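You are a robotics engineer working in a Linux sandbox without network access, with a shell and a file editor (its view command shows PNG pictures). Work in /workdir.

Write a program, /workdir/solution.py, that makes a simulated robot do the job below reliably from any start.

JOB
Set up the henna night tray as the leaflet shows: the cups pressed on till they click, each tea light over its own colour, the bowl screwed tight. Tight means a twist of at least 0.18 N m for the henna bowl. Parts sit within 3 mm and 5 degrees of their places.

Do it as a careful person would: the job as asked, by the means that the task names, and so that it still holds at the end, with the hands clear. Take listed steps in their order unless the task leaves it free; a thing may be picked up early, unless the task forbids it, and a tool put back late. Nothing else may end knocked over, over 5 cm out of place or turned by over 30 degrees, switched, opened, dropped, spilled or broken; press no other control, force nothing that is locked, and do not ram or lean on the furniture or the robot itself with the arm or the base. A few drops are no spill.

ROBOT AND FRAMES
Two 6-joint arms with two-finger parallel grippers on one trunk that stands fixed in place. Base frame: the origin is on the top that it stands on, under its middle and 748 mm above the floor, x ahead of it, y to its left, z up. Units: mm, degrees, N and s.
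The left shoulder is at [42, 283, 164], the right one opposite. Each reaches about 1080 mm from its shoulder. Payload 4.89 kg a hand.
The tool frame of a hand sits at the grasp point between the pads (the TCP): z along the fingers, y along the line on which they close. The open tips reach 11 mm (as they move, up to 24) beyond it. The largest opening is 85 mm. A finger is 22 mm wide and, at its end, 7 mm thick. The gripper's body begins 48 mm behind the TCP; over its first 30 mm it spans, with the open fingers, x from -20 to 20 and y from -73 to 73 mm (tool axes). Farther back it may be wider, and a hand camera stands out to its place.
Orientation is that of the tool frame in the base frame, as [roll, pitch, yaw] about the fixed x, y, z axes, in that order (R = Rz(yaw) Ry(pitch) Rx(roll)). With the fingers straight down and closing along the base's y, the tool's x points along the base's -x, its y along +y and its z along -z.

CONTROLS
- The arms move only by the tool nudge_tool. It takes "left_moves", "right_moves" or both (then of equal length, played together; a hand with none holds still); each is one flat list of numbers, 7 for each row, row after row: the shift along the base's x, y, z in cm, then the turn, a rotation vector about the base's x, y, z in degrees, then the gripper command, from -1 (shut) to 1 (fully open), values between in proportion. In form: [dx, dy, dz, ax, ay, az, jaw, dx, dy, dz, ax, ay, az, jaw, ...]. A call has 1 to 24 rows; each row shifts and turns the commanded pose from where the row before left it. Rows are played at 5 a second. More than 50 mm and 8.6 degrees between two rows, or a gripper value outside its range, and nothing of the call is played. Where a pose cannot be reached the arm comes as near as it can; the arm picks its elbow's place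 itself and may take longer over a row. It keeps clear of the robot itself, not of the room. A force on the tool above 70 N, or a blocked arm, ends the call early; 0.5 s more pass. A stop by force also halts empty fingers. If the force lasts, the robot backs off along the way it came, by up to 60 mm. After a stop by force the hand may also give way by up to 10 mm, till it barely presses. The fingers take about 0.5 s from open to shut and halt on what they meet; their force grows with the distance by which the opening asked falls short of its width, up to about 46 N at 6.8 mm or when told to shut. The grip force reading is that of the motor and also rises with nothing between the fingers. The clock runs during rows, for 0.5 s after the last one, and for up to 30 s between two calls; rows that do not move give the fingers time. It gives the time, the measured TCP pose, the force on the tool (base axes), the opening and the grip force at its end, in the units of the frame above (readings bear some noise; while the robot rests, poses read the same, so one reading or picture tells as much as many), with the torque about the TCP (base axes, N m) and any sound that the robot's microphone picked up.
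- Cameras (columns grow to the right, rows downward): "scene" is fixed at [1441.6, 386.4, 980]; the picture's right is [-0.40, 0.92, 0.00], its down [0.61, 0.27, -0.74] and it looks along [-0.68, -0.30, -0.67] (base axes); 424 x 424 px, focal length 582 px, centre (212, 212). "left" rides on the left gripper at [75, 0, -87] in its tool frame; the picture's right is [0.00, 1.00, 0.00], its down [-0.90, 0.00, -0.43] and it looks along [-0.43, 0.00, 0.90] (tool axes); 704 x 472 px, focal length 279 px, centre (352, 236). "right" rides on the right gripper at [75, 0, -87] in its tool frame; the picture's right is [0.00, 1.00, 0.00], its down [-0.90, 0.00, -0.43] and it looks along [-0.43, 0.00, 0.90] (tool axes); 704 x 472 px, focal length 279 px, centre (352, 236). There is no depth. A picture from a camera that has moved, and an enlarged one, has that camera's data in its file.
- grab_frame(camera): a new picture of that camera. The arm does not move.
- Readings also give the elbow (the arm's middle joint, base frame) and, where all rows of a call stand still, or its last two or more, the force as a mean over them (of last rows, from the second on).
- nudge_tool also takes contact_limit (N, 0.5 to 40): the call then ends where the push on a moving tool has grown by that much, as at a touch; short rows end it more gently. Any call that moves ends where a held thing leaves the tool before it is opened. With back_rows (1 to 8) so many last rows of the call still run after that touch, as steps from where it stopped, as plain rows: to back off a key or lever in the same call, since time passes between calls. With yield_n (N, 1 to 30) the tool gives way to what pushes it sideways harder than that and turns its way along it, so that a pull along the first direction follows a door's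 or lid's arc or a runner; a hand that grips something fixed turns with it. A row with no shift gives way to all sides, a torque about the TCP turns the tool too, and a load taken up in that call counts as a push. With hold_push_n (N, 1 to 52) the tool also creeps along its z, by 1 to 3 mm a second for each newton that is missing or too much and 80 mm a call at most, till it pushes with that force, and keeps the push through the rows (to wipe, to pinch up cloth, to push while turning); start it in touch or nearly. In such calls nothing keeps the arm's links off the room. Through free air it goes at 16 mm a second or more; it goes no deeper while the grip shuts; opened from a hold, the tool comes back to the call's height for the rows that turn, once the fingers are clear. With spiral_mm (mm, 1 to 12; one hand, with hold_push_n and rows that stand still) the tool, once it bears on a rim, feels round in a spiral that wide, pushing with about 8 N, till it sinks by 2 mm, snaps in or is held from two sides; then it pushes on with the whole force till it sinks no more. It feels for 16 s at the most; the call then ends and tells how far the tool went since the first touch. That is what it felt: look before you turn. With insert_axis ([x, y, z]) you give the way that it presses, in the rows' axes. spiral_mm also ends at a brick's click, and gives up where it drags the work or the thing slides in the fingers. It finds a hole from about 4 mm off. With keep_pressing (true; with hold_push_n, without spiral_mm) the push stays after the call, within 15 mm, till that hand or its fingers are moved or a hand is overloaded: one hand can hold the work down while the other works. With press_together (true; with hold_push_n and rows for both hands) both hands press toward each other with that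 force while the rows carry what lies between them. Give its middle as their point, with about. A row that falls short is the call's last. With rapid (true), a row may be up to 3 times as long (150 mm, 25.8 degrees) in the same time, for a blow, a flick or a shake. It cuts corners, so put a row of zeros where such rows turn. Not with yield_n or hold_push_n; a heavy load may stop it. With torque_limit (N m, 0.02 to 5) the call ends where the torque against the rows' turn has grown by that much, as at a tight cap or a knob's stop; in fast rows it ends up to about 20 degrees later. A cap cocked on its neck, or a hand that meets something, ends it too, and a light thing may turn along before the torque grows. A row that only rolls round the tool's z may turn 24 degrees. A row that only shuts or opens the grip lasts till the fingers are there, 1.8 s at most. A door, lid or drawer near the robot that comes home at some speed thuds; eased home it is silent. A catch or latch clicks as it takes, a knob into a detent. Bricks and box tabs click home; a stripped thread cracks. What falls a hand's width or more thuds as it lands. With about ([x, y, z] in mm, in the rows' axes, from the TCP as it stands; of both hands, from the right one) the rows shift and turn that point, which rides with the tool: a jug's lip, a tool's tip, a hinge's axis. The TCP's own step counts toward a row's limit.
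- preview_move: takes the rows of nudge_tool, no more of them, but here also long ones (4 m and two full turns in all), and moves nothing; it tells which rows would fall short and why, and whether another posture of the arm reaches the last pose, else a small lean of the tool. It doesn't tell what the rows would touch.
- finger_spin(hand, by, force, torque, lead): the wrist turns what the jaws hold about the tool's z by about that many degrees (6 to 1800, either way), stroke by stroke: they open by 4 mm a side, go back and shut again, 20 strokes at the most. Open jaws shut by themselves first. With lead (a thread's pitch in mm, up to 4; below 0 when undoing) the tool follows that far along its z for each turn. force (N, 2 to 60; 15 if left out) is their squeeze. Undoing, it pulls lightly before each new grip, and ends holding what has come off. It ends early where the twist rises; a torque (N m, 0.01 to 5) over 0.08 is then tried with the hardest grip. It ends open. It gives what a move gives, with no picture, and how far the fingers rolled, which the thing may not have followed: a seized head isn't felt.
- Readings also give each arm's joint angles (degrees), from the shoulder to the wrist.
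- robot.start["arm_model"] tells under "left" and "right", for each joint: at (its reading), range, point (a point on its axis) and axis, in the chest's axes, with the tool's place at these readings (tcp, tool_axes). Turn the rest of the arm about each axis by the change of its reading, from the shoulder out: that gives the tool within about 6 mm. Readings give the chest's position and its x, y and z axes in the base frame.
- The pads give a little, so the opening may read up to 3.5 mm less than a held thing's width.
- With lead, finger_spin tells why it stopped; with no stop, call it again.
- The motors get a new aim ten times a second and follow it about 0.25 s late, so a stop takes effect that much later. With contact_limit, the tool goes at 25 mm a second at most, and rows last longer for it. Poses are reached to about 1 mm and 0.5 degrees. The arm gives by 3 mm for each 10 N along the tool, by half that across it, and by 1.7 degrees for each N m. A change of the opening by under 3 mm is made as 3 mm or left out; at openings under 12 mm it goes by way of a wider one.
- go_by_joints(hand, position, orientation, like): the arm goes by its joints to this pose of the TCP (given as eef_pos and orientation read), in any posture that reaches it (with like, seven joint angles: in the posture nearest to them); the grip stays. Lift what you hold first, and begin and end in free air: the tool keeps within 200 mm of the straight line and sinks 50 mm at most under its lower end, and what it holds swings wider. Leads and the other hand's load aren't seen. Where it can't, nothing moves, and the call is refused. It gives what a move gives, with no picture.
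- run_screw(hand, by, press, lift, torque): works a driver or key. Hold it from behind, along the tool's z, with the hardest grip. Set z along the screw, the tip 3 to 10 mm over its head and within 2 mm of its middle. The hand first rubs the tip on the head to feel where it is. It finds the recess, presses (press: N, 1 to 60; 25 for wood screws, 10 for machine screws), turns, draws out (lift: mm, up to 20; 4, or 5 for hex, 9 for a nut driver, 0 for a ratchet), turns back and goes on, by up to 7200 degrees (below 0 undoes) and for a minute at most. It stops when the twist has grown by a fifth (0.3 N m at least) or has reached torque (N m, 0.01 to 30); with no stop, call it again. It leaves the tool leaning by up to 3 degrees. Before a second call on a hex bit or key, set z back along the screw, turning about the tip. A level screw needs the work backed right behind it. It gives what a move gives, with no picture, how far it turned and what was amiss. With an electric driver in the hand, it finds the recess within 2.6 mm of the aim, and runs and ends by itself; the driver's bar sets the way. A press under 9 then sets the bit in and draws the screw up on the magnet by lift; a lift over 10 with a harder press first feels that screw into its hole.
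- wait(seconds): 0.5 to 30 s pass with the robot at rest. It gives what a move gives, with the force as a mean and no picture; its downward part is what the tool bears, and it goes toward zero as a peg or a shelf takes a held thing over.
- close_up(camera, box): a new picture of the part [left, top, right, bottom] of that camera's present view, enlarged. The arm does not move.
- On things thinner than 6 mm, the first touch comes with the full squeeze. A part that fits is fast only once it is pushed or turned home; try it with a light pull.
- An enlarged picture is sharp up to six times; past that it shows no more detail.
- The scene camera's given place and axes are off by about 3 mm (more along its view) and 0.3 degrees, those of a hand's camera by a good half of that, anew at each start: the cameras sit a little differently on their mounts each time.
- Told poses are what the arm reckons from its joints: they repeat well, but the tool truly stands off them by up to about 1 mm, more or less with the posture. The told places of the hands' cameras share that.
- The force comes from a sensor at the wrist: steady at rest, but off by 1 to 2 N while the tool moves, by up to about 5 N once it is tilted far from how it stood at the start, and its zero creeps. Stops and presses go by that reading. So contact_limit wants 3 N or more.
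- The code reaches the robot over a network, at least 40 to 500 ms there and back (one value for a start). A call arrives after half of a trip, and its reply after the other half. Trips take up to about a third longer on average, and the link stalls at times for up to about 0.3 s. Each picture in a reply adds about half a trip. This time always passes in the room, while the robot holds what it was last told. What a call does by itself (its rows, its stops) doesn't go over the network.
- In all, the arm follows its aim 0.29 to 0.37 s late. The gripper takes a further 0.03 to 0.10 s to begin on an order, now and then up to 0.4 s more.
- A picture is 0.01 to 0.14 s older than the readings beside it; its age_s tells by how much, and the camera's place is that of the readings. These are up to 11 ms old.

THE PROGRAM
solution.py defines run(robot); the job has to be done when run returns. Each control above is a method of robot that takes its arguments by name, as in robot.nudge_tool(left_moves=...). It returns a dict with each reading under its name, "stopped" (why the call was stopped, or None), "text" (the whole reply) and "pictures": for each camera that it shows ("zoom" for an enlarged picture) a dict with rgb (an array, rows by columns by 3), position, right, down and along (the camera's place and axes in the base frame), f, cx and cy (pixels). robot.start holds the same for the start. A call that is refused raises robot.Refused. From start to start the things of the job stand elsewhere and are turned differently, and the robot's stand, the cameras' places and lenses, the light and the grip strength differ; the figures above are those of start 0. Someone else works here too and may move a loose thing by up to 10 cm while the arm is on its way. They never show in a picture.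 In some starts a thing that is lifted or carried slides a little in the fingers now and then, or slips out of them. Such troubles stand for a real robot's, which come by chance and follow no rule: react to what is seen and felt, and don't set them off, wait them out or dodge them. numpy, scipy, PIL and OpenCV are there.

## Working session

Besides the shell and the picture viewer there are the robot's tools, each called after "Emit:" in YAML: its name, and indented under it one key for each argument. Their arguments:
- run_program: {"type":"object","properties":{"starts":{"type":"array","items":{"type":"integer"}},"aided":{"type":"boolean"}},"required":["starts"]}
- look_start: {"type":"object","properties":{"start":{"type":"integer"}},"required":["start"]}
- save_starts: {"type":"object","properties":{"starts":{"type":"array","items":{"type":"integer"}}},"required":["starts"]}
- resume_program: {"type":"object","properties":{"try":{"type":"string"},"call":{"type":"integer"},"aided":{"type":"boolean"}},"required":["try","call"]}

Start 0 reads:
time_s: 0.0
left_eef_pos: [513.8, 223.8, 306.8]
left_orientation: [-180.0, -0.1, 180.0]
left_contact_force: [0.0, 0.0, 0.0]
left_moment: [0.0, 0.0, 0.0]
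left_width: 85.1
left_finger_force: 0.0
left_joint angles: [7.7, -1.8, 0.0, 97.7, 95.7, 90.0, 7.7]
left_elbow: [45.9, 415.0, 588.9]
right_eef_pos: [517.5, -216.6, 350.9]
right_orientation: [-180.0, 0.0, -180.0]
right_contact_force: [0.0, 0.0, 0.0]
right_moment: [0.0, 0.0, 0.0]
right_width: 85.1
right_finger_force: 0.2
right_joint angles: [8.5, -1.3, 0.0, 90.7, 89.5, 90.0, 8.4]
right_elbow: [49.9, -414.0, 588.8]
chest position: [-0.1, 0.1, 164.1]
chest axes: [[1.0, 0.0, 0.0], [0.0, 1.0, 0.0], [0.0, 0.0, 1.0]]
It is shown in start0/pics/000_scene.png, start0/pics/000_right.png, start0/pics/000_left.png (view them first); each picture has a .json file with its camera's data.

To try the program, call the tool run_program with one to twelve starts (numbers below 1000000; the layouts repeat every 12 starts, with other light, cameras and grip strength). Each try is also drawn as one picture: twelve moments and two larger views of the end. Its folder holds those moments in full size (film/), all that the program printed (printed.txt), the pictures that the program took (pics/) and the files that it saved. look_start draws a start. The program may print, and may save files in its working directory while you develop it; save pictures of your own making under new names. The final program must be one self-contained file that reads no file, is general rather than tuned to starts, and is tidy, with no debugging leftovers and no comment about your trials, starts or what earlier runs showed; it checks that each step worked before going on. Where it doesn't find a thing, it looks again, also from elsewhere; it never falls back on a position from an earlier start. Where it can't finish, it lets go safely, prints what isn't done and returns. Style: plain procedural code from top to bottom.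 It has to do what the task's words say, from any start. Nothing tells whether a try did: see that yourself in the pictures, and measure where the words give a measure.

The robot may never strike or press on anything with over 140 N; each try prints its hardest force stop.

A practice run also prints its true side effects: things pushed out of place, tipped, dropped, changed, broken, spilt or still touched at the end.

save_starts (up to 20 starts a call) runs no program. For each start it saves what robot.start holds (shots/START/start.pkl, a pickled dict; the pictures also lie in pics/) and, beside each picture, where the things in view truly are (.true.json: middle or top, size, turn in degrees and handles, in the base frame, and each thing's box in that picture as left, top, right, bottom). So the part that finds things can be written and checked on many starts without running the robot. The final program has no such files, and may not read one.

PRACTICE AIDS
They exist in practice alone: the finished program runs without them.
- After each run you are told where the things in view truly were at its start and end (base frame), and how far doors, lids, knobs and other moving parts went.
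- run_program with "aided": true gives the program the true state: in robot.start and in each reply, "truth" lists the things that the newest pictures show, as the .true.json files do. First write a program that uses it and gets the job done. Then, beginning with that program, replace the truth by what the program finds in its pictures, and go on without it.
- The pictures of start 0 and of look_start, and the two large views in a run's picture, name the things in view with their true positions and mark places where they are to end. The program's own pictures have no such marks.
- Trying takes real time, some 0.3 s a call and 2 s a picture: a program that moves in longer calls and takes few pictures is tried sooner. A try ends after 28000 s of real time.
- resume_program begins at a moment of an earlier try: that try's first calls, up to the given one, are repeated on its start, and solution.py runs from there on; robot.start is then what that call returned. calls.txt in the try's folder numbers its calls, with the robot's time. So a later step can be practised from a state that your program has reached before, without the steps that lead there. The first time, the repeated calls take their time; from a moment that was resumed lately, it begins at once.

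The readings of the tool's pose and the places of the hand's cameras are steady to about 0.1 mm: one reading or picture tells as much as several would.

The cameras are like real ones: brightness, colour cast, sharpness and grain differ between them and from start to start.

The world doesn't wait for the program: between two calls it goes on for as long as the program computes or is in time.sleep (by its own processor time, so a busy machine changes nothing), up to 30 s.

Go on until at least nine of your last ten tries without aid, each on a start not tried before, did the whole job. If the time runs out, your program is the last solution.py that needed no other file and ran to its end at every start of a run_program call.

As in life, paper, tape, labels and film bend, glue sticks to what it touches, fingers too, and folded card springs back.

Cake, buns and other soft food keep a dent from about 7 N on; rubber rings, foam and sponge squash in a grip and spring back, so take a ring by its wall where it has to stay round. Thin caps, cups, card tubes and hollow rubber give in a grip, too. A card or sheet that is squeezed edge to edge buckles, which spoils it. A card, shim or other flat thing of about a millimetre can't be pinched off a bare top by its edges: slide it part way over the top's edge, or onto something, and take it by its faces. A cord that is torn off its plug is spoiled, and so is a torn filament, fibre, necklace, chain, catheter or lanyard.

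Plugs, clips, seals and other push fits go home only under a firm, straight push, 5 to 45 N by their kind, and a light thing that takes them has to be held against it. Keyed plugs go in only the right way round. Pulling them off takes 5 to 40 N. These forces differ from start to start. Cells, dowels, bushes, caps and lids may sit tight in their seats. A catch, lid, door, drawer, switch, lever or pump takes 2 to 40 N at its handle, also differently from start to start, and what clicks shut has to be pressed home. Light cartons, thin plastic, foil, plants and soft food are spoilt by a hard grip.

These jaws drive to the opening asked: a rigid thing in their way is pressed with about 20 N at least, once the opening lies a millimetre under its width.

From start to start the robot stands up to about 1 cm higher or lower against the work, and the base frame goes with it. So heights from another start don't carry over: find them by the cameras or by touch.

```bash
cd /workdir; ls -laR . | head -50; cat start0/pics/*.json; nproc; free -g; python3 -c "import cv2, scipy, numpy; print(cv2.__version__, scipy.__version__, numpy.__version__)"
```

```text
.:
total 16
drwxr-xr-x  4 agent agent 4096 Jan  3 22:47 .
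drwxr-xr-x 22 root  root  4096 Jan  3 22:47 ..
drwxr-xr-x  2 agent agent 4096 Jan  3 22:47 pics
drwxr-xr-x  3 agent agent 4096 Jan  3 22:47 start0

./pics:
total 8
drwxr-xr-x 2 agent agent 4096 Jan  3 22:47 .
drwxr-xr-x 4 agent agent 4096 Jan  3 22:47 ..

./start0:
total 12
drwxr-xr-x 3 agent agent 4096 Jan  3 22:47 .
drwxr-xr-x 4 agent agent 4096 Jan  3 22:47 ..
drwxr-xr-x 2 agent agent 4096 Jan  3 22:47 pics

./start0/pics:
total 1216
drwxr-xr-x 2 agent agent   4096 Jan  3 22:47 .
drwxr-xr-x 3 agent agent   4096 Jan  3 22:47 ..
-rw-r--r-- 1 agent agent    194 Jan  1  1970 000_left.json
-rw-r--r-- 1 agent agent 477380 Jan  1  1970 000_left.png
-rw-r--r-- 1 agent agent    194 Jan  1  1970 000_right.json
-rw-r--r-- 1 agent agent 476189 Jan  1  1970 000_right.png
-rw-r--r-- 1 agent agent    194 Jan  1  1970 000_scene.json
-rw-r--r-- 1 agent agent 264596 Jan  1  1970 000_scene.png
{"position": [439.2, 222.8, 394.3], "right": [0.0007, 1.0, -0.0014], "down": [0.9037, -0.0001, 0.4282], "along": [0.4282, -0.0015, -0.9037], "f": 279.2, "cx": 352.0, "cy": 236.0, "age_s": 0.029}{"position": [442.3, -216.5, 438.1], "right": [0.0001, 1.0, -0.0012], "down": [0.9027, 0.0005, 0.4302], "along": [0.4302, -0.0012, -0.9027], "f": 279.2, "cx": 352.0, "cy": 236.0, "age_s": 0.024}{"position": [1441.6, 386.4, 980.0], "right": [-0.4033, 0.915, 0.0], "down": [0.6142, 0.2708, -0.7412], "along": [-0.6782, -0.299, -0.6713], "f": 582.5, "cx": 212.0, "cy": 212.0, "age_s": 0.056}2
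               total        used        free      shared  buff/cache   available
Mem:               3           0           3           0           0           3
Swap:              0           0           0
4.12.0 1.16.1 2.3.5
```

View /workdir/start0/pics/000_scene.png

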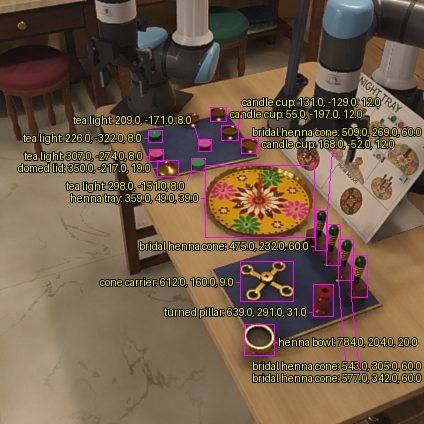

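View /workdir/start0/pics/000_right.png

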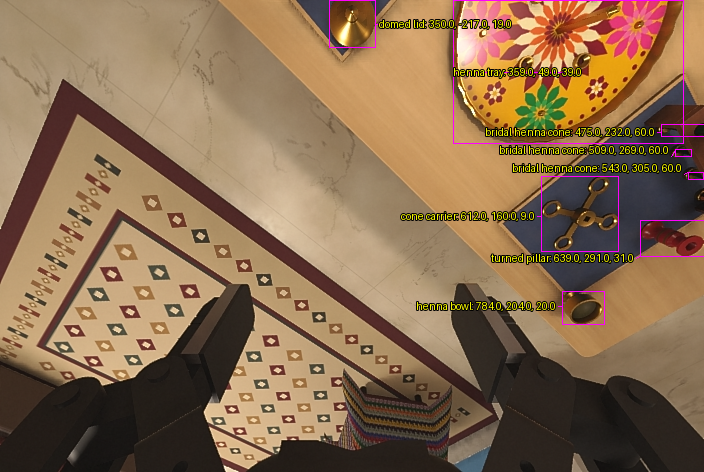

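View /workdir/start0/pics/000_left.png

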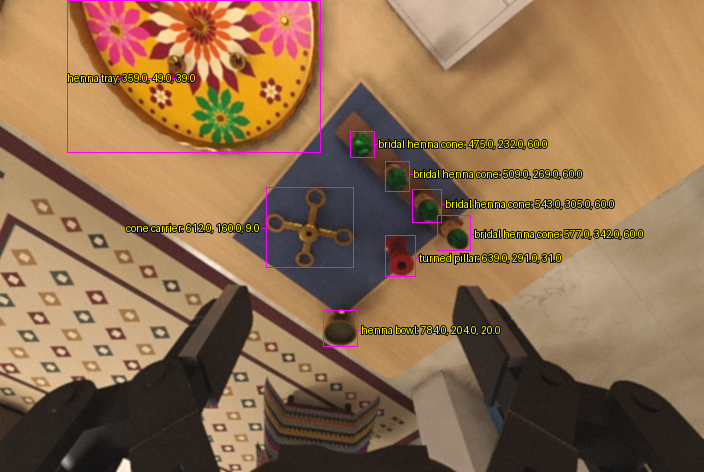

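Emit:
save_starts:
  starts: [0,1,2,3,4,5,6,7,8,9,10,11]

```text
shots/0: start.pkl, pics/000_scene.true.json, pics/000_right.true.json, pics/000_left.true.json
shots/1: start.pkl, pics/000_scene.true.json, pics/000_right.true.json, pics/000_left.true.json
start 2: the simulator could not run this start; take another
start 3: the simulator could not run this start; take another
shots/4: start.pkl, pics/000_scene.true.json, pics/000_right.true.json, pics/000_left.true.json
shots/5: start.pkl, pics/000_scene.true.json, pics/000_right.true.json, pics/000_left.true.json
shots/6: start.pkl, pics/000_scene.true.json, pics/000_right.true.json, pics/000_left.true.json
shots/7: start.pkl, pics/000_scene.true.json, pics/000_right.true.json, pics/000_left.true.json
shots/8: start.pkl, pics/000_scene.true.json, pics/000_right.true.json, pics/000_left.true.json
start 9: the simulator could not run this start; take another
shots/10: start.pkl, pics/000_scene.true.json, pics/000_right.true.json, pics/000_left.true.json
shots/11: start.pkl, pics/000_scene.true.json, pics/000_right.true.json, pics/000_left.true.json
```

```bash
cd /workdir; ls -R shots | head -40; cat shots/0/pics/*scene.true.json; python3 -c "
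import pickle
d=pickle.load(open('shots/0/start.pkl','rb'))
for k,v in d.items():
    if k!='pictures': print(k, v)
"
```

```text
shots:
0
1
10
11
4
5
6
7
8

shots/0:
pics
start.pkl

shots/0/pics:
000_left.json
000_left.png
000_left.true.json
000_right.json
000_right.png
000_right.true.json
000_scene.json
000_scene.png
000_scene.true.json

shots/1:
pics
start.pkl

shots/1/pics:
000_left.json
000_left.png
000_left.true.json
000_right.json
000_right.png
000_right.true.json
000_scene.json
000_scene.png
000_scene.true.json
{"time_s": 0.0, "things": [{"name": "henna tray", "centre": [359.0, 49.0, 39.0], "size": [272.0, 272.0, 94.0], "yaw": 47.0, "tilt": 0, "foot_top_z": [-8.0, 86.0], "box": [205, 165, 314, 237]}, {"name": "turned pillar", "centre": [639.0, 291.0, 31.0], "size": [34.0, 34.0, 62.0], "yaw": 47.0, "tilt": 0, "foot_top_z": [0.0, 62.0], "box": [313, 284, 333, 316]}, {"name": "cone carrier", "centre": [612.0, 160.0, 9.0], "size": [133.0, 133.0, 18.0], "yaw": 77.0, "tilt": 0, "foot_top_z": [0.0, 18.0], "box": [240, 261, 293, 301]}, {"name": "domed lid", "centre": [350.0, -217.0, 19.0], "size": [57.0, 57.0, 38.0], "yaw": -151.0, "tilt": 0, "foot_top_z": [0.0, 38.0], "box": [157, 160, 178, 176]}, {"name": "bridal henna cone", "centre": [475.0, 232.0, 60.0], "size": [23.0, 23.0, 120.0], "yaw": 47.0, "tilt": 0, "foot_top_z": [0.0, 120.0], "box": [315, 210, 327, 250]}, {"name": "tea light", "centre": [209.0, -171.0, 8.0], "size": [38.0, 38.0, 16.0], "yaw": 137.0, "tilt": 0, "foot_top_z": [0.0, 16.0], "box": [198, 139, 211, 151]}, {"name": "bridal henna cone", "centre": [509.0, 269.0, 60.0], "size": [23.0, 23.0, 120.0], "yaw": 47.0, "tilt": 0, "foot_top_z": [0.0, 120.0], "box": [326, 224, 340, 265]}, {"name": "tea light", "centre": [226.0, -322.0, 8.0], "size": [38.0, 38.0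, 16.0], "yaw": 89.0, "tilt": 0, "foot_top_z": [0.0, 16.0], "box": [148, 130, 162, 142]}, {"name": "bridal henna cone", "centre": [543.0, 305.0, 60.0], "size": [23.0, 23.0, 120.0], "yaw": 47.0, "tilt": 0, "foot_top_z": [0.0, 120.0], "box": [338, 239, 353, 280]}, {"name": "tea light", "centre": [307.0, -274.0, 8.0], "size": [38.0, 38.0, 16.0], "yaw": 46.0, "tilt": 0, "foot_top_z": [0.0, 16.0], "box": [149, 149, 163, 161]}, {"name": "bridal henna cone", "centre": [577.0, 342.0, 60.0], "size": [23.0, 23.0, 120.0], "yaw": 47.0, "tilt": 0, "foot_top_z": [0.0, 120.0], "box": [351, 255, 367, 297]}, {"name": "tea light", "centre": [298.0, -151.0, 8.0], "size": [38.0, 38.0, 16.0], "yaw": -13.0, "tilt": 0, "foot_top_z": [0.0, 16.0], "box": [191, 158, 205, 171]}, {"name": "henna bowl", "centre": [784.0, 204.0, 20.0], "size": [55.0, 55.0, 40.0], "yaw": -88.0, "tilt": 0, "foot_top_z": [0.0, 40.0], "box": [244, 324, 274, 355]}, {"name": "candle cup", "centre": [55.0, -197.0, 12.0], "size": [48.0, 48.0, 24.0], "yaw": 24.0, "tilt": 0, "foot_top_z": [0.0, 24.0], "box": [210, 107, 226, 121]}, {"name": "candle cup", "centre": [131.0, -129.0, 12.0], "size": [48.0, 48.0, 24.0], "yaw": -46.0, "tilt": 0, "foot_top_z": [0.0, 24.0], "box": [221, 125, 238, 140]}, {"name": "candle cup", "centre": [168.0, -52.0, 12.0], "size": [48.0, 48.0, 24.0], "yaw": -82.0, "tilt": 0, "foot_top_z": [0.0, 24.0], "box": [241, 138, 258, 153]}]}stopped None
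text time_s: 0.0
left_eef_pos: [513.8, 223.8, 306.8]
left_orientation: [-180.0, -0.1, 180.0]
left_contact_force: [0.0, 0.0, 0.0]
left_moment: [0.0, 0.0, 0.0]
left_width: 85.1
left_finger_force: 0.0
left_joint angles: [7.7, -1.8, 0.0, 97.7, 95.7, 90.0, 7.7]
left_elbow: [45.9, 415.0, 588.9]
right_eef_pos: [517.5, -216.6, 350.9]
right_orientation: [-180.0, 0.0, -180.0]
right_contact_force: [0.0, 0.0, 0.0]
right_moment: [0.0, 0.0, 0.0]
right_width: 85.1
right_finger_force: 0.2
right_joint angles: [8.5, -1.3, 0.0, 90.7, 89.5, 90.0, 8.4]
right_elbow: [49.9, -414.0, 588.8]
chest position: [-0.1, 0.1, 164.1]
chest axes: [[1.0, 0.0, 0.0], [0.0, 1.0, 0.0], [0.0, 0.0, 1.0]]
time_s 0.0
left_eef_pos [513.8, 223.8, 306.8]
left_orientation [-180.0, -0.1, 180.0]
left_contact_force [0.0, 0.0, 0.0]
left_moment [0.0, 0.0, 0.0]
left_width 85.1
left_finger_force 0.0
left_joint angles [7.7, -1.8, 0.0, 97.7, 95.7, 90.0, 7.7]
left_elbow [45.9, 415.0, 588.9]
right_eef_pos [517.5, -216.6, 350.9]
right_orientation [-180.0, 0.0, -180.0]
right_contact_force [0.0, 0.0, 0.0]
right_moment [0.0, 0.0, 0.0]
right_width 85.1
right_finger_force 0.2
right_joint angles [8.5, -1.3, 0.0, 90.7, 89.5, 90.0, 8.4]
right_elbow [49.9, -414.0, 588.8]
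chest position [-0.1, 0.1, 164.1]
chest axes [[1.0, 0.0, 0.0], [0.0, 1.0, 0.0], [0.0, 0.0, 1.0]]
arm_model {'left': {'at': [7.66, -1.83, 0.0, 97.65, 95.72, 89.99, 7.65], 'range': [[-170.0, 170.0], [-95.0, 112.0], [0.0, 0.0], [2.0, 164.0], [-66.0, 273.0], [-170.0, 170.0], [-175.0, 175.0]], 'point': [[60.0, 420.0, 0.0], [41.6, 283.2, 0.0], [41.6, 283.2, 0.0], [45.6, 414.9, 424.8], [432.1, 362.9, 385.0], [415.2, 237.0, 385.0], [514.1, 223.7, 284.9]], 'axis': [[0.0, 0.0, -1.0], [0.1332, 0.9911, 0.0], [0.0, 0.0, 0.0], [0.1332, 0.9911, 0.0], [-0.1332, -0.9911, 0.0], [0.9911, -0.1332, -0.0019], [0.0019, 0.0, 1.0]], 'slides': [False, False, False, False, False, False, False], 'tcp': [513.9, 223.7, 142.8], 'tool_axes': [[-1.0, 0.0001, 0.0019], [0.0001, 1.0, 0.0], [-0.0019, 0.0, -1.0]]}, 'right': {'at': [8.47, -1.29, 0.0, 90.73, 89.45, 90.0, 8.43], 'range': [[-170.0, 170.0], [-95.0, 112.0], [0.0, 0.0], [2.0, 164.0], [-66.0, 273.0], [-170.0, 170.0], [-175.0, 175.0]], 'point': [[60.0, -420.0, 0.0], [39.7, -283.5, 0.0], [39.7, -283.5, 0.0], [49.5, -414.5, 424.9], [437.2, -356.7, 428.8], [418.5, -231.1, 428.8], [517.4, -216.4, 328.8]], 'axis': [[0.0, 0.0, 1.0], [-0.1473, 0.9891, 0.0], [0.0, 0.0, 0.0], [-0.1473, 0.9891, 0.0], [0.1473, -0.9891, 0.0], [-0.9891, -0.1473, -0.0003], [0.0003, 0.0001, -1.0]], 'slides': [False, False, False, False, False, False, False], 'tcp': [517.5, -216.4, 186.8], 'tool_axes': [[-1.0, -0.0008, -0.0003], [-0.0008, 1.0, 0.0001], [0.0003, 0.0001, -1.0]]}}
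```

```bash
cd /workdir; cat > mont.py <<'E'
import sys
from PIL import Image
def mont(fs,out,cols=3,scale=1):
    ims=[Image.open(f).convert('RGB') for f in fs]
    ims=[i.resize((int(i.width*scale),int(i.height*scale)),Image.LANCZOS) for i in ims]
    w=max(i.width for i in ims);h=max(i.height for i in ims)
    rows=(len(ims)+cols-1)//cols
    M=Image.new('RGB',(w*cols,h*rows))
    for k,i in enumerate(ims): M.paste(i,((k%cols)*w,(k//cols)*h))
    M.save(out)
if __name__=='__main__':
    mont(sys.argv[4:],sys.argv[1],int(sys.argv[2]),float(sys.argv[3]))
E
python3 mont.py /tmp/m.png 3 1.3 shots/{0,1,4,5,6,7,8,10,11}/pics/000_scene.png
python3 -c "
import json,pickle
for s in [0,1,4,5,6,7,8,10,11]:
    d=json.load(open(f'shots/{s}/pics/000_scene.true.json'))
    p=pickle.load(open(f'shots/{s}/start.pkl','rb'))
    print(s,p['left_eef_pos'],p['right_eef_pos'],p['pictures']['scene']['position'],p['pictures']['scene']['f'],p['pictures']['left']['f'])
    for t in d['things']: print('   ',t['name'],t['centre'],t['size'],t['yaw'],t['foot_top_z'], {k:v for k,v in t.items() if k not in ('name','centre','size','yaw','foot_top_z','box','tilt')} or '', t['tilt'] or '')
"
```

```text
0 [513.8, 223.8, 306.8] [517.5, -216.6, 350.9] [1441.6  386.4  980. ] 582.5 279.2
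    henna tray [359.0, 49.0, 39.0] [272.0, 272.0, 94.0] 47.0 [-8.0, 86.0]  
    turned pillar [639.0, 291.0, 31.0] [34.0, 34.0, 62.0] 47.0 [0.0, 62.0]  
    cone carrier [612.0, 160.0, 9.0] [133.0, 133.0, 18.0] 77.0 [0.0, 18.0]  
    domed lid [350.0, -217.0, 19.0] [57.0, 57.0, 38.0] -151.0 [0.0, 38.0]  
    bridal henna cone [475.0, 232.0, 60.0] [23.0, 23.0, 120.0] 47.0 [0.0, 120.0]  
    tea light [209.0, -171.0, 8.0] [38.0, 38.0, 16.0] 137.0 [0.0, 16.0]  
    bridal henna cone [509.0, 269.0, 60.0] [23.0, 23.0, 120.0] 47.0 [0.0, 120.0]  
    tea light [226.0, -322.0, 8.0] [38.0, 38.0, 16.0] 89.0 [0.0, 16.0]  
    bridal henna cone [543.0, 305.0, 60.0] [23.0, 23.0, 120.0] 47.0 [0.0, 120.0]  
    tea light [307.0, -274.0, 8.0] [38.0, 38.0, 16.0] 46.0 [0.0, 16.0]  
    bridal henna cone [577.0, 342.0, 60.0] [23.0, 23.0, 120.0] 47.0 [0.0, 120.0]  
    tea light [298.0, -151.0, 8.0] [38.0, 38.0, 16.0] -13.0 [0.0, 16.0]  
    henna bowl [784.0, 204.0, 20.0] [55.0, 55.0, 40.0] -88.0 [0.0, 40.0]  
    candle cup [55.0, -197.0, 12.0] [48.0, 48.0, 24.0] 24.0 [0.0, 24.0]  
    candle cup [131.0, -129.0, 12.0] [48.0, 48.0, 24.0] -46.0 [0.0, 24.0]  
    candle cup [168.0, -52.0, 12.0] [48.0, 48.0, 24.0] -82.0 [0.0, 24.0]  
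1 [340.5, 187.2, 298.0] [653.6, -282.4, 272.3] [1290.4  931.5  859.8] 561.3 279.2
    henna tray [463.0, 58.0, 39.0] [272.0, 272.0, 94.0] 89.0 [-8.0, 86.0]  
    turned pillar [493.0, 428.0, 31.0] [34.0, 34.0, 62.0] 88.0 [0.0, 62.0]  
    cone carrier [558.0, 310.0, 9.0] [133.0, 133.0, 18.0] 118.0 [0.0, 18.0]  
    domed lid [586.0, -155.0, 19.0] [57.0, 57.0, 38.0] 89.0 [0.0, 38.0]  
    bridal henna cone [407.0, 277.0, 60.0] [23.0, 23.0, 120.0] 88.0 [0.0, 120.0]  
    tea light [458.0, -232.0, 8.0] [38.0, 38.0, 16.0] 89.0 [0.0, 16.0]  
    bridal henna cone [409.0, 327.0, 60.0] [23.0, 23.0, 120.0] 88.0 [0.0, 120.0]  
    tea light [547.0, -346.0, 8.0] [38.0, 38.0, 16.0] -152.0 [0.0, 16.0]  
    bridal henna cone [411.0, 377.0, 60.0] [23.0, 23.0, 120.0] 88.0 [0.0, 120.0]  
    tea light [602.0, -237.0, 8.0] [38.0, 38.0, 16.0] 154.0 [0.0, 16.0]  
    bridal henna cone [413.0, 427.0, 60.0] [23.0, 23.0, 120.0] 88.0 [0.0, 120.0]  
    tea light [514.0, -175.0, 8.0] [38.0, 38.0, 16.0] 174.0 [0.0, 16.0]  
    henna bowl [603.0, 496.0, 15.0] [55.0, 55.0, 40.0] 175.0 [-26.0, 56.0]  61
    candle cup [379.0, -333.0, 12.0] [48.0, 48.0, 24.0] -1.0 [0.0, 24.0]  
    candle cup [365.0, -221.0, 12.0] [48.0, 48.0, 24.0] 107.0 [0.0, 24.0]  
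    candle cup [283.0, -160.0, 4.0] [48.0, 48.0, 24.0] 65.0 [-8.0, 16.0]  
4 [503.7, 245.7, 340.4] [653.2, -282.0, 271.6] [1186.7  354.1  726.5] 435.6 279.2
    henna tray [358.0, 28.0, 39.0] [272.0, 272.0, 94.0] 47.0 [-8.0, 86.0]  
    turned pillar [612.0, 297.0, 31.0] [34.0, 34.0, 62.0] 47.0 [0.0, 62.0]  
    cone carrier [586.0, 165.0, 9.0] [133.0, 133.0, 18.0] 77.0 [0.0, 18.0]  
    domed lid [308.0, -208.0, 19.0] [57.0, 57.0, 38.0] 49.0 [0.0, 38.0]  
    bridal henna cone [448.0, 237.0, 60.0] [23.0, 23.0, 120.0] 47.0 [0.0, 120.0]  
    tea light [161.0, -183.0, 8.0] [38.0, 38.0, 16.0] 49.0 [0.0, 16.0]  
    bridal henna cone [482.0, 274.0, 60.0] [23.0, 23.0, 120.0] 47.0 [0.0, 120.0]  
    tea light [209.0, -346.0, 8.0] [38.0, 38.0, 16.0] -115.0 [0.0, 16.0]  
    bridal henna cone [516.0, 311.0, 60.0] [23.0, 23.0, 120.0] 47.0 [0.0, 120.0]  
    tea light [238.0, -250.0, 8.0] [38.0, 38.0, 16.0] 49.0 [0.0, 16.0]  
    bridal henna cone [550.0, 348.0, 60.0] [23.0, 23.0, 120.0] 47.0 [0.0, 120.0]  
    tea light [212.0, -125.0, 8.0] [38.0, 38.0, 16.0] 49.0 [0.0, 16.0]  
    henna bowl [763.0, 250.0, 15.0] [55.0, 55.0, 40.0] -178.0 [-27.0, 56.0]  61
    candle cup [30.0, -179.0, 12.0] [48.0, 48.0, 24.0] -166.0 [0.0, 24.0]  
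    candle cup [115.0, -140.0, 12.0] [48.0, 48.0, 24.0] 66.0 [0.0, 24.0]  
    candle cup [137.0, -45.0, 12.0] [48.0, 48.0, 24.0] 63.0 [0.0, 24.0]  
5 [574.7, 230.1, 262.4] [653.0, -281.2, 272.4] [1137.5  320.3  692. ] 414.9 279.2
    henna tray [368.0, 48.0, 39.0] [272.0, 272.0, 94.0] 39.0 [-8.0, 86.0]  
    turned pillar [677.0, 248.0, 31.0] [34.0, 34.0, 62.0] 37.0 [0.0, 62.0]  
    cone carrier [629.0, 122.0, 9.0] [133.0, 133.0, 18.0] 67.0 [0.0, 18.0]  
    domed lid [302.0, -186.0, 19.0] [57.0, 57.0, 38.0] 138.0 [0.0, 38.0]  
    bridal henna cone [506.0, 217.0, 60.0] [23.0, 23.0, 120.0] 37.0 [0.0, 120.0]  
    tea light [152.0, -136.0, 8.0] [38.0, 38.0, 16.0] 67.0 [0.0, 16.0]  
    bridal henna cone [545.0, 248.0, 60.0] [23.0, 23.0, 120.0] 37.0 [0.0, 120.0]  
    tea light [188.0, -301.0, 8.0] [38.0, 38.0, 16.0] -90.0 [0.0, 16.0]  
    bridal henna cone [585.0, 278.0, 60.0] [23.0, 23.0, 120.0] 37.0 [0.0, 120.0]  
    tea light [227.0, -226.0, 8.0] [38.0, 38.0, 16.0] 35.0 [0.0, 16.0]  
    bridal henna cone [625.0, 308.0, 60.0] [23.0, 23.0, 120.0] 37.0 [0.0, 120.0]  
    tea light [240.0, -140.0, 8.0] [38.0, 38.0, 16.0] -78.0 [0.0, 16.0]  
    henna bowl [749.0, 146.0, 20.0] [55.0, 55.0, 40.0] -53.0 [0.0, 40.0]  
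    candle cup [52.0, -146.0, 12.0] [48.0, 48.0, 24.0] 53.0 [0.0, 24.0]  
    candle cup [99.0, -93.0, 12.0] [48.0, 48.0, 24.0] -51.0 [0.0, 24.0]  
    candle cup [193.0, -36.0, 12.0] [48.0, 48.0, 24.0] -72.0 [0.0, 24.0]  
6 [501.2, 252.0, 285.1] [522.4, -205.2, 351.1] [1021.2 1010.2  940.8] 533.7 279.2
    henna tray [502.0, 59.0, 42.0] [272.0, 272.0, 94.0] 97.0 [-5.0, 88.0]  
    turned pillar [468.0, 419.0, 34.0] [34.0, 34.0, 62.0] 94.0 [3.0, 65.0]  
    cone carrier [608.0, 304.0, 12.0] [133.0, 133.0, 18.0] 178.0 [3.0, 21.0]  
    domed lid [638.0, -137.0, 22.0] [57.0, 57.0, 38.0] -145.0 [3.0, 41.0]  
    bridal henna cone [399.0, 259.0, 63.0] [23.0, 23.0, 120.0] 94.0 [3.0, 123.0]  
    tea light [531.0, -235.0, 11.0] [38.0, 38.0, 16.0] -20.0 [3.0, 19.0]  
    bridal henna cone [395.0, 309.0, 63.0] [23.0, 23.0, 120.0] 94.0 [3.0, 123.0]  
    tea light [464.0, -237.0, 11.0] [38.0, 38.0, 16.0] -59.0 [3.0, 19.0]  
    bridal henna cone [392.0, 359.0, 63.0] [23.0, 23.0, 120.0] 94.0 [3.0, 123.0]  
    tea light [606.0, -234.0, 11.0] [38.0, 38.0, 16.0] 94.0 [3.0, 19.0]  
    bridal henna cone [389.0, 408.0, 63.0] [23.0, 23.0, 120.0] 94.0 [3.0, 123.0]  
    tea light [520.0, -168.0, 11.0] [38.0, 38.0, 16.0] -49.0 [3.0, 19.0]  
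    henna bowl [311.0, 420.0, 17.0] [55.0, 55.0, 40.0] 35.0 [-24.0, 58.0]  61
    candle cup [431.0, -323.0, 15.0] [48.0, 48.0, 24.0] 4.0 [3.0, 27.0]  
    candle cup [392.0, -251.0, 15.0] [48.0, 48.0, 24.0] -180.0 [3.0, 27.0]  
    candle cup [366.0, -174.0, 11.0] [48.0, 48.0, 24.0] -25.0 [-12.0, 34.0]  21
7 [374.0, 202.0, 272.2] [653.6, -281.9, 272.3] [976.9 335.8 866.1] 427.9 279.2
    henna tray [341.0, 43.0, 41.0] [272.0, 272.0, 94.0] 48.0 [-6.0, 88.0]  
    turned pillar [603.0, 307.0, 33.0] [34.0, 34.0, 62.0] 48.0 [2.0, 64.0]  
    cone carrier [631.0, 148.0, 11.0] [133.0, 133.0, 18.0] 159.0 [2.0, 20.0]  
    domed lid [302.0, -182.0, 21.0] [57.0, 57.0, 38.0] -114.0 [2.0, 40.0]  
    bridal henna cone [440.0, 244.0, 62.0] [23.0, 23.0, 120.0] 48.0 [2.0, 122.0]  
    tea light [173.0, -229.0, 10.0] [38.0, 38.0, 16.0] 150.0 [2.0, 18.0]  
    bridal henna cone [474.0, 281.0, 62.0] [23.0, 23.0, 120.0] 48.0 [2.0, 122.0]  
    tea light [186.0, -362.0, 10.0] [38.0, 38.0, 16.0] -58.0 [2.0, 18.0]  
    bridal henna cone [507.0, 319.0, 62.0] [23.0, 23.0, 120.0] 48.0 [2.0, 122.0]  
    tea light [264.0, -257.0, 10.0] [38.0, 38.0, 16.0] -160.0 [2.0, 18.0]  
    bridal henna cone [540.0, 356.0, 62.0] [23.0, 23.0, 120.0] 48.0 [2.0, 122.0]  
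    tea light [229.0, -146.0, 10.0] [38.0, 38.0, 16.0] 23.0 [2.0, 18.0]  
    henna bowl [697.0, 266.0, 22.0] [55.0, 55.0, 40.0] 55.0 [2.0, 42.0]  
    candle cup [49.0, -189.0, 14.0] [48.0, 48.0, 24.0] -42.0 [2.0, 26.0]  
    candle cup [68.0, -103.0, 14.0] [48.0, 48.0, 24.0] 128.0 [2.0, 26.0]  
    candle cup [124.0, -20.0, 11.0] [48.0, 48.0, 24.0] -149.0 [-11.0, 33.0]  21
8 [527.1, 191.7, 265.3] [653.8, -281.7, 272.0] [1038.3  161.9  913.3] 442.7 279.2
    henna tray [351.0, 1.0, 40.0] [272.0, 272.0, 94.0] 44.0 [-7.0, 87.0]  
    turned pillar [643.0, 247.0, 32.0] [34.0, 34.0, 62.0] 40.0 [1.0, 63.0]  
    cone carrier [552.0, 121.0, 10.0] [133.0, 133.0, 18.0] -142.0 [1.0, 19.0]  
    domed lid [242.0, -195.0, 20.0] [57.0, 57.0, 38.0] -52.0 [1.0, 39.0]  
    bridal henna cone [472.0, 209.0, 61.0] [23.0, 23.0, 120.0] 40.0 [1.0, 121.0]  
    tea light [130.0, -207.0, 9.0] [38.0, 38.0, 16.0] 166.0 [1.0, 17.0]  
    bridal henna cone [511.0, 241.0, 61.0] [23.0, 23.0, 120.0] 40.0 [1.0, 121.0]  
    tea light [167.0, -388.0, 9.0] [38.0, 38.0, 16.0] -20.0 [1.0, 17.0]  
    bridal henna cone [549.0, 273.0, 61.0] [23.0, 23.0, 120.0] 40.0 [1.0, 121.0]  
    tea light [186.0, -264.0, 9.0] [38.0, 38.0, 16.0] -113.0 [1.0, 17.0]  
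    bridal henna cone [588.0, 305.0, 61.0] [23.0, 23.0, 120.0] 40.0 [1.0, 121.0]  
    tea light [202.0, -144.0, 9.0] [38.0, 38.0, 16.0] 43.0 [1.0, 17.0]  
    henna bowl [734.0, 180.0, 21.0] [55.0, 55.0, 40.0] -162.0 [1.0, 41.0]  
    candle cup [6.0, -188.0, 13.0] [48.0, 48.0, 24.0] -13.0 [1.0, 25.0]  
    candle cup [91.0, -141.0, 13.0] [48.0, 48.0, 24.0] -47.0 [1.0, 25.0]  
    candle cup [148.0, -87.0, 13.0] [48.0, 48.0, 24.0] -47.0 [1.0, 25.0]  
10 [600.2, 172.4, 300.8] [492.6, -266.6, 285.5] [1369.   767.5  908.4] 552.4 279.2
    henna tray [531.0, -22.0, 45.0] [272.0, 272.0, 94.0] 86.0 [-2.0, 92.0]  
    turned pillar [544.0, 341.0, 37.0] [34.0, 34.0, 62.0] 86.0 [6.0, 68.0]  
    cone carrier [605.0, 221.0, 15.0] [133.0, 133.0, 18.0] 116.0 [6.0, 24.0]  
    domed lid [604.0, -216.0, 25.0] [57.0, 57.0, 38.0] 78.0 [6.0, 44.0]  
    bridal henna cone [452.0, 192.0, 66.0] [23.0, 23.0, 120.0] 86.0 [6.0, 126.0]  
    tea light [504.0, -306.0, 14.0] [38.0, 38.0, 16.0] -128.0 [6.0, 22.0]  
    bridal henna cone [456.0, 242.0, 66.0] [23.0, 23.0, 120.0] 86.0 [6.0, 126.0]  
    tea light [597.0, -413.0, 14.0] [38.0, 38.0, 16.0] 26.0 [6.0, 22.0]  
    bridal henna cone [460.0, 292.0, 66.0] [23.0, 23.0, 120.0] 86.0 [6.0, 126.0]  
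    tea light [627.0, -333.0, 14.0] [38.0, 38.0, 16.0] -57.0 [6.0, 22.0]  
    bridal henna cone [464.0, 342.0, 66.0] [23.0, 23.0, 120.0] 86.0 [6.0, 126.0]  
    tea light [522.0, -224.0, 14.0] [38.0, 38.0, 16.0] 29.0 [6.0, 22.0]  
    henna bowl [714.0, 388.0, 21.0] [55.0, 55.0, 40.0] -43.0 [-20.0, 62.0]  61
    candle cup [402.0, -388.0, 18.0] [48.0, 48.0, 24.0] -4.0 [6.0, 30.0]  
    candle cup [408.0, -311.0, 18.0] [48.0, 48.0, 24.0] -4.0 [6.0, 30.0]  
    candle cup [354.0, -233.0, 14.0] [48.0, 48.0, 24.0] -163.0 [-7.0, 35.0]  18
11 [462.3, 106.8, 365.3] [490.8, -271.5, 363.4] [1221.  -116.4  710.8] 381.4 279.2
    henna tray [351.0, -63.0, 44.0] [272.0, 272.0, 94.0] 134.0 [-3.0, 91.0]  
    turned pillar [74.0, 191.0, 36.0] [34.0, 34.0, 62.0] 138.0 [5.0, 67.0]  
    cone carrier [206.0, 167.0, 14.0] [133.0, 133.0, 18.0] 168.0 [5.0, 23.0]  
    domed lid [589.0, -89.0, 24.0] [57.0, 57.0, 38.0] -129.0 [5.0, 43.0]  
    bridal henna cone [136.0, 28.0, 65.0] [23.0, 23.0, 120.0] 138.0 [5.0, 125.0]  
    tea light [575.0, -254.0, 13.0] [38.0, 38.0, 16.0] -14.0 [5.0, 21.0]  
    bridal henna cone [99.0, 62.0, 65.0] [23.0, 23.0, 120.0] 138.0 [5.0, 125.0]  
    tea light [735.0, -223.0, 13.0] [38.0, 38.0, 16.0] 46.0 [5.0, 21.0]  
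    bridal henna cone [61.0, 95.0, 65.0] [23.0, 23.0, 120.0] 138.0 [5.0, 125.0]  
    tea light [637.0, -155.0, 13.0] [38.0, 38.0, 16.0] -112.0 [5.0, 21.0]  
    bridal henna cone [24.0, 128.0, 65.0] [23.0, 23.0, 120.0] 138.0 [5.0, 125.0]  
    tea light [491.0, -185.0, 13.0] [38.0, 38.0, 16.0] -40.0 [5.0, 21.0]  
    henna bowl [160.0, 281.0, 25.0] [55.0, 55.0, 40.0] 48.0 [5.0, 45.0]  
    candle cup [575.0, -390.0, 17.0] [48.0, 48.0, 24.0] 25.0 [5.0, 29.0]  
    candle cup [500.0, -320.0, 17.0] [48.0, 48.0, 24.0] 123.0 [5.0, 29.0]  
    candle cup [408.0, -294.0, 14.0] [48.0, 48.0, 24.0] 7.0 [-10.0, 38.0]  22
```

View /tmp/m.png

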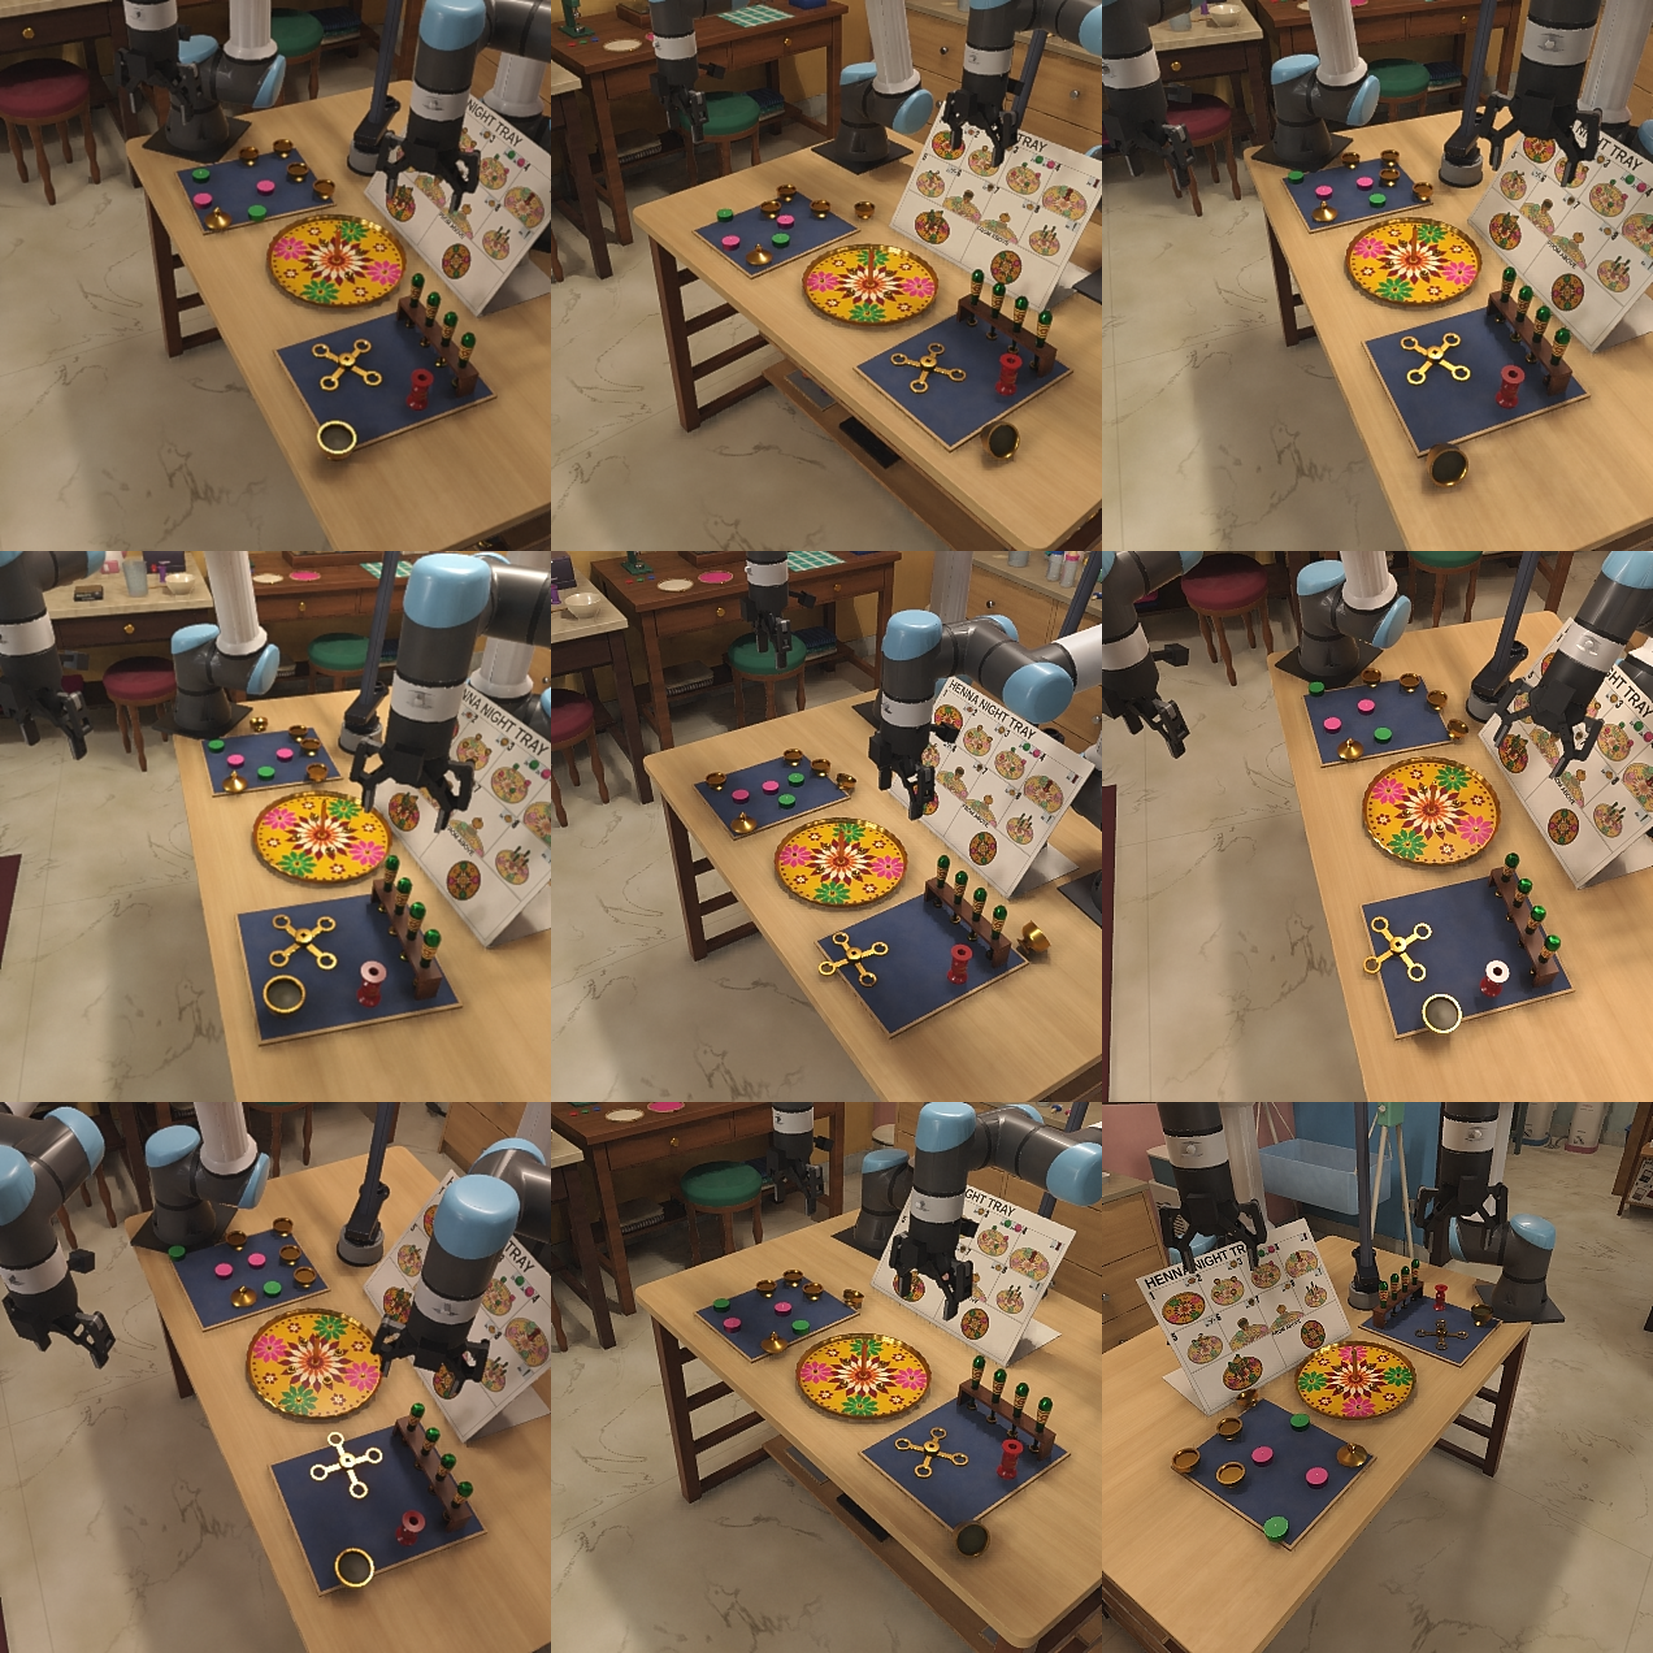

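```bash
cd /workdir; cat > solution.py <<'E'
import numpy as np
from PIL import Image
def run(robot):
    r=robot.nudge_tool(left_moves=[0,2,3,0,0,0,1]*8)
    print(r['text']); print(r.keys(), r['pictures'].keys())
    def cu(name,box):
        r=robot.close_up(camera='scene',box=box)
        p=r['pictures']['zoom']
        print(name,{k:v for k,v in p.items() if k!='rgb'},p['rgb'].shape, r['text'])
    cu('all',[15,80,205,260])
    cu('a',[25,125,105,205])
    cu('b',[75,105,155,185])
    cu('c',[120,95,200,175])
    cu('d',[45,170,125,250])
    cu('e',[85,150,165,230])
    cu('f',[125,135,205,215])
    cu('tray',[175,170,295,255])
    cu('cups',[45,210,145,310])
    cu('lid',[140,230,220,310])
    cu('mat2',[210,110,310,210])
E
```

```text
(no output)
```

Emit:
run_program:
  starts: [11]
  aided: true

```text
start 11: the program ran to its end; ended at 8 s after 12 calls; force stops 0; side effects: none; picture: runs/002_start11/film.png
truly, at the start (base frame, mm): henna tray middle [351.0, -63.0, 44.0], turned 134.0 degrees; turned pillar middle [74.0, 191.0, 36.0], turned 138.0 degrees; cone carrier middle [206.0, 167.0, 14.0], turned 168.0 degrees; domed lid middle [589.0, -89.0, 24.0], turned -129.0 degrees; bridal henna cone middle [136.0, 28.0, 65.0], turned 138.0 degrees; tea light middle [575.0, -254.0, 13.0], turned -14.0 degrees; bridal henna cone middle [99.0, 62.0, 65.0], turned 138.0 degrees; tea light middle [735.0, -223.0, 13.0], turned 46.0 degrees; bridal henna cone middle [61.0, 95.0, 65.0], turned 138.0 degrees; tea light middle [637.0, -155.0, 13.0], turned -112.0 degrees; bridal henna cone middle [24.0, 128.0, 65.0], turned 138.0 degrees; tea light middle [491.0, -185.0, 13.0], turned -40.0 degrees; henna bowl middle [160.0, 281.0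, 25.0], turned 48.0 degrees; candle cup middle [575.0, -390.0, 17.0], turned 25.0 degrees; candle cup middle [500.0, -320.0, 17.0], turned 123.0 degrees; candle cup middle [408.0, -294.0, 14.0], turned 7.0 degrees
truly, at the end (base frame, mm): henna tray middle [351.0, -63.0, 44.0], turned 134.0 degrees; turned pillar middle [74.0, 191.0, 36.0], turned 138.0 degrees; cone carrier middle [206.0, 167.0, 14.0], turned 168.0 degrees; domed lid middle [589.0, -89.0, 24.0], turned -129.0 degrees; bridal henna cone middle [136.0, 28.0, 65.0], turned 138.0 degrees; tea light middle [575.0, -254.0, 13.0], turned -14.0 degrees; bridal henna cone middle [99.0, 62.0, 65.0], turned 138.0 degrees; tea light middle [735.0, -223.0, 13.0], turned 46.0 degrees; bridal henna cone middle [61.0, 95.0, 65.0], turned 138.0 degrees; tea light middle [637.0, -155.0, 13.0], turned -112.0 degrees; bridal henna cone middle [24.0, 128.0, 65.0], turned 138.0 degrees; tea light middle [491.0, -185.0, 13.0], turned -40.0 degrees; henna bowl middle [160.0, 281.0, 25.0], turned 48.0 degrees; candle cup middle [575.0, -390.0, 17.0], turned 25.0 degrees; candle cup middle [500.0, -320.0, 17.0], turned 123.0 degrees; candle cup middle [408.0, -294.0, 14.0], turned 7.0 degrees
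.7729,  0.0952, -0.6273]), 'f': 2021.4, 'cx': 726.1, 'cy': 567.1, 'age_s': 0.056} (424, 424, 3) 5.30 times; it has an f, cx and cy of its own
c {'position': array([1221. , -116.4,  710.8]), 'right': array([0.1223, 0.9925, 0.    ]), 'down': array([ 0.6226, -0.0767, -0.7788]), 'along': array([-0.7729,  0.0952, -0.6273]), 'f': 2021.4, 'cx': 487.6, 'cy': 620.1, 'age_s': 0.107} (424, 424, 3) 5.30 times; it has an f, cx and cy of its own
d {'position': array([1221. , -116.4,  710.8]), 'right': array([0.1223, 0.9925, 0.    ]), 'down': array([ 0.6226, -0.0767, -0.7788]), 'along': array([-0.7729,  0.0952, -0.6273]), 'f': 2021.4, 'cx': 885.1, 'cy': 222.6, 'age_s': 0.045} (424, 424, 3) 5.30 times; it has an f, cx and cy of its own
e {'position': array([1221. , -116.4,  710.8]), 'right': array([0.1223, 0.9925, 0.    ]), 'down': array([ 0.6226, -0.0767, -0.7788]), 'along': array([-0.7729,  0.0952, -0.6273]), 'f': 2021.4, 'cx': 673.1, 'cy': 328.6, 'age_s': 0.086} (424, 424, 3) 5.30 times; it has an f, cx and cy of its own
f {'position': array([1221. , -116.4,  710.8]), 'right': array([0.1223, 0.9925, 0.    ]), 'down': array([ 0.6226, -0.0767, -0.7788]), 'along': array([-0.7729,  0.0952, -0.6273]), 'f': 2021.4, 'cx': 461.1, 'cy': 408.1, 'age_s': 0.051} (424, 424, 3) 5.30 times; it has an f, cx and cy of its own
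tray {'position': array([1221. , -116.4,  710.8]), 'right': array([0.1223, 0.9925, 0.    ]), 'down': array([ 0.6226, -0.0767, -0.7788]), 'along': array([-0.7729,  0.0952, -0.6273]), 'f': 1347.6, 'cx': 130.7, 'cy': 210.2, 'age_s': 0.055} (424, 424, 3) 3.53 times; it has an f, cx and cy of its own
cups {'position': array([1221. , -116.4,  710.8]), 'right': array([0.1223, 0.9925, 0.    ]), 'down': array([ 0.6226, -0.0767, -0.7788]), 'along': array([-0.7729,  0.0952, -0.6273]), 'f': 1617.1, 'cx': 708.1, 'cy': 8.5, 'age_s': 0.05} (424, 424, 3) 4.24 times; it has an f, cx and cy of its own
lid {'position': array([1221. , -116.4,  710.8]), 'right': array([0.1223, 0.9925, 0.    ]), 'down': array([ 0.6226, -0.0767, -0.7788]), 'along': array([-0.7729,  0.0952, -0.6273]), 'f': 2021.4, 'cx': 381.6, 'cy': -95.4, 'age_s': 0.101} (424, 424, 3) 5.30 times; it has an f, cx and cy of its own
mat2 {'position': array([1221. , -116.4,  710.8]), 'right': array([0.1223, 0.9925, 0.    ]), 'down': array([ 0.6226, -0.0767, -0.7788]), 'along': array([-0.7729,  0.0952, -0.6273]), 'f': 1617.1, 'cx': 8.5, 'cy': 432.5, 'age_s': 0.106} (424, 424, 3) 4.24 times; it has an f, cx and cy of its own
```

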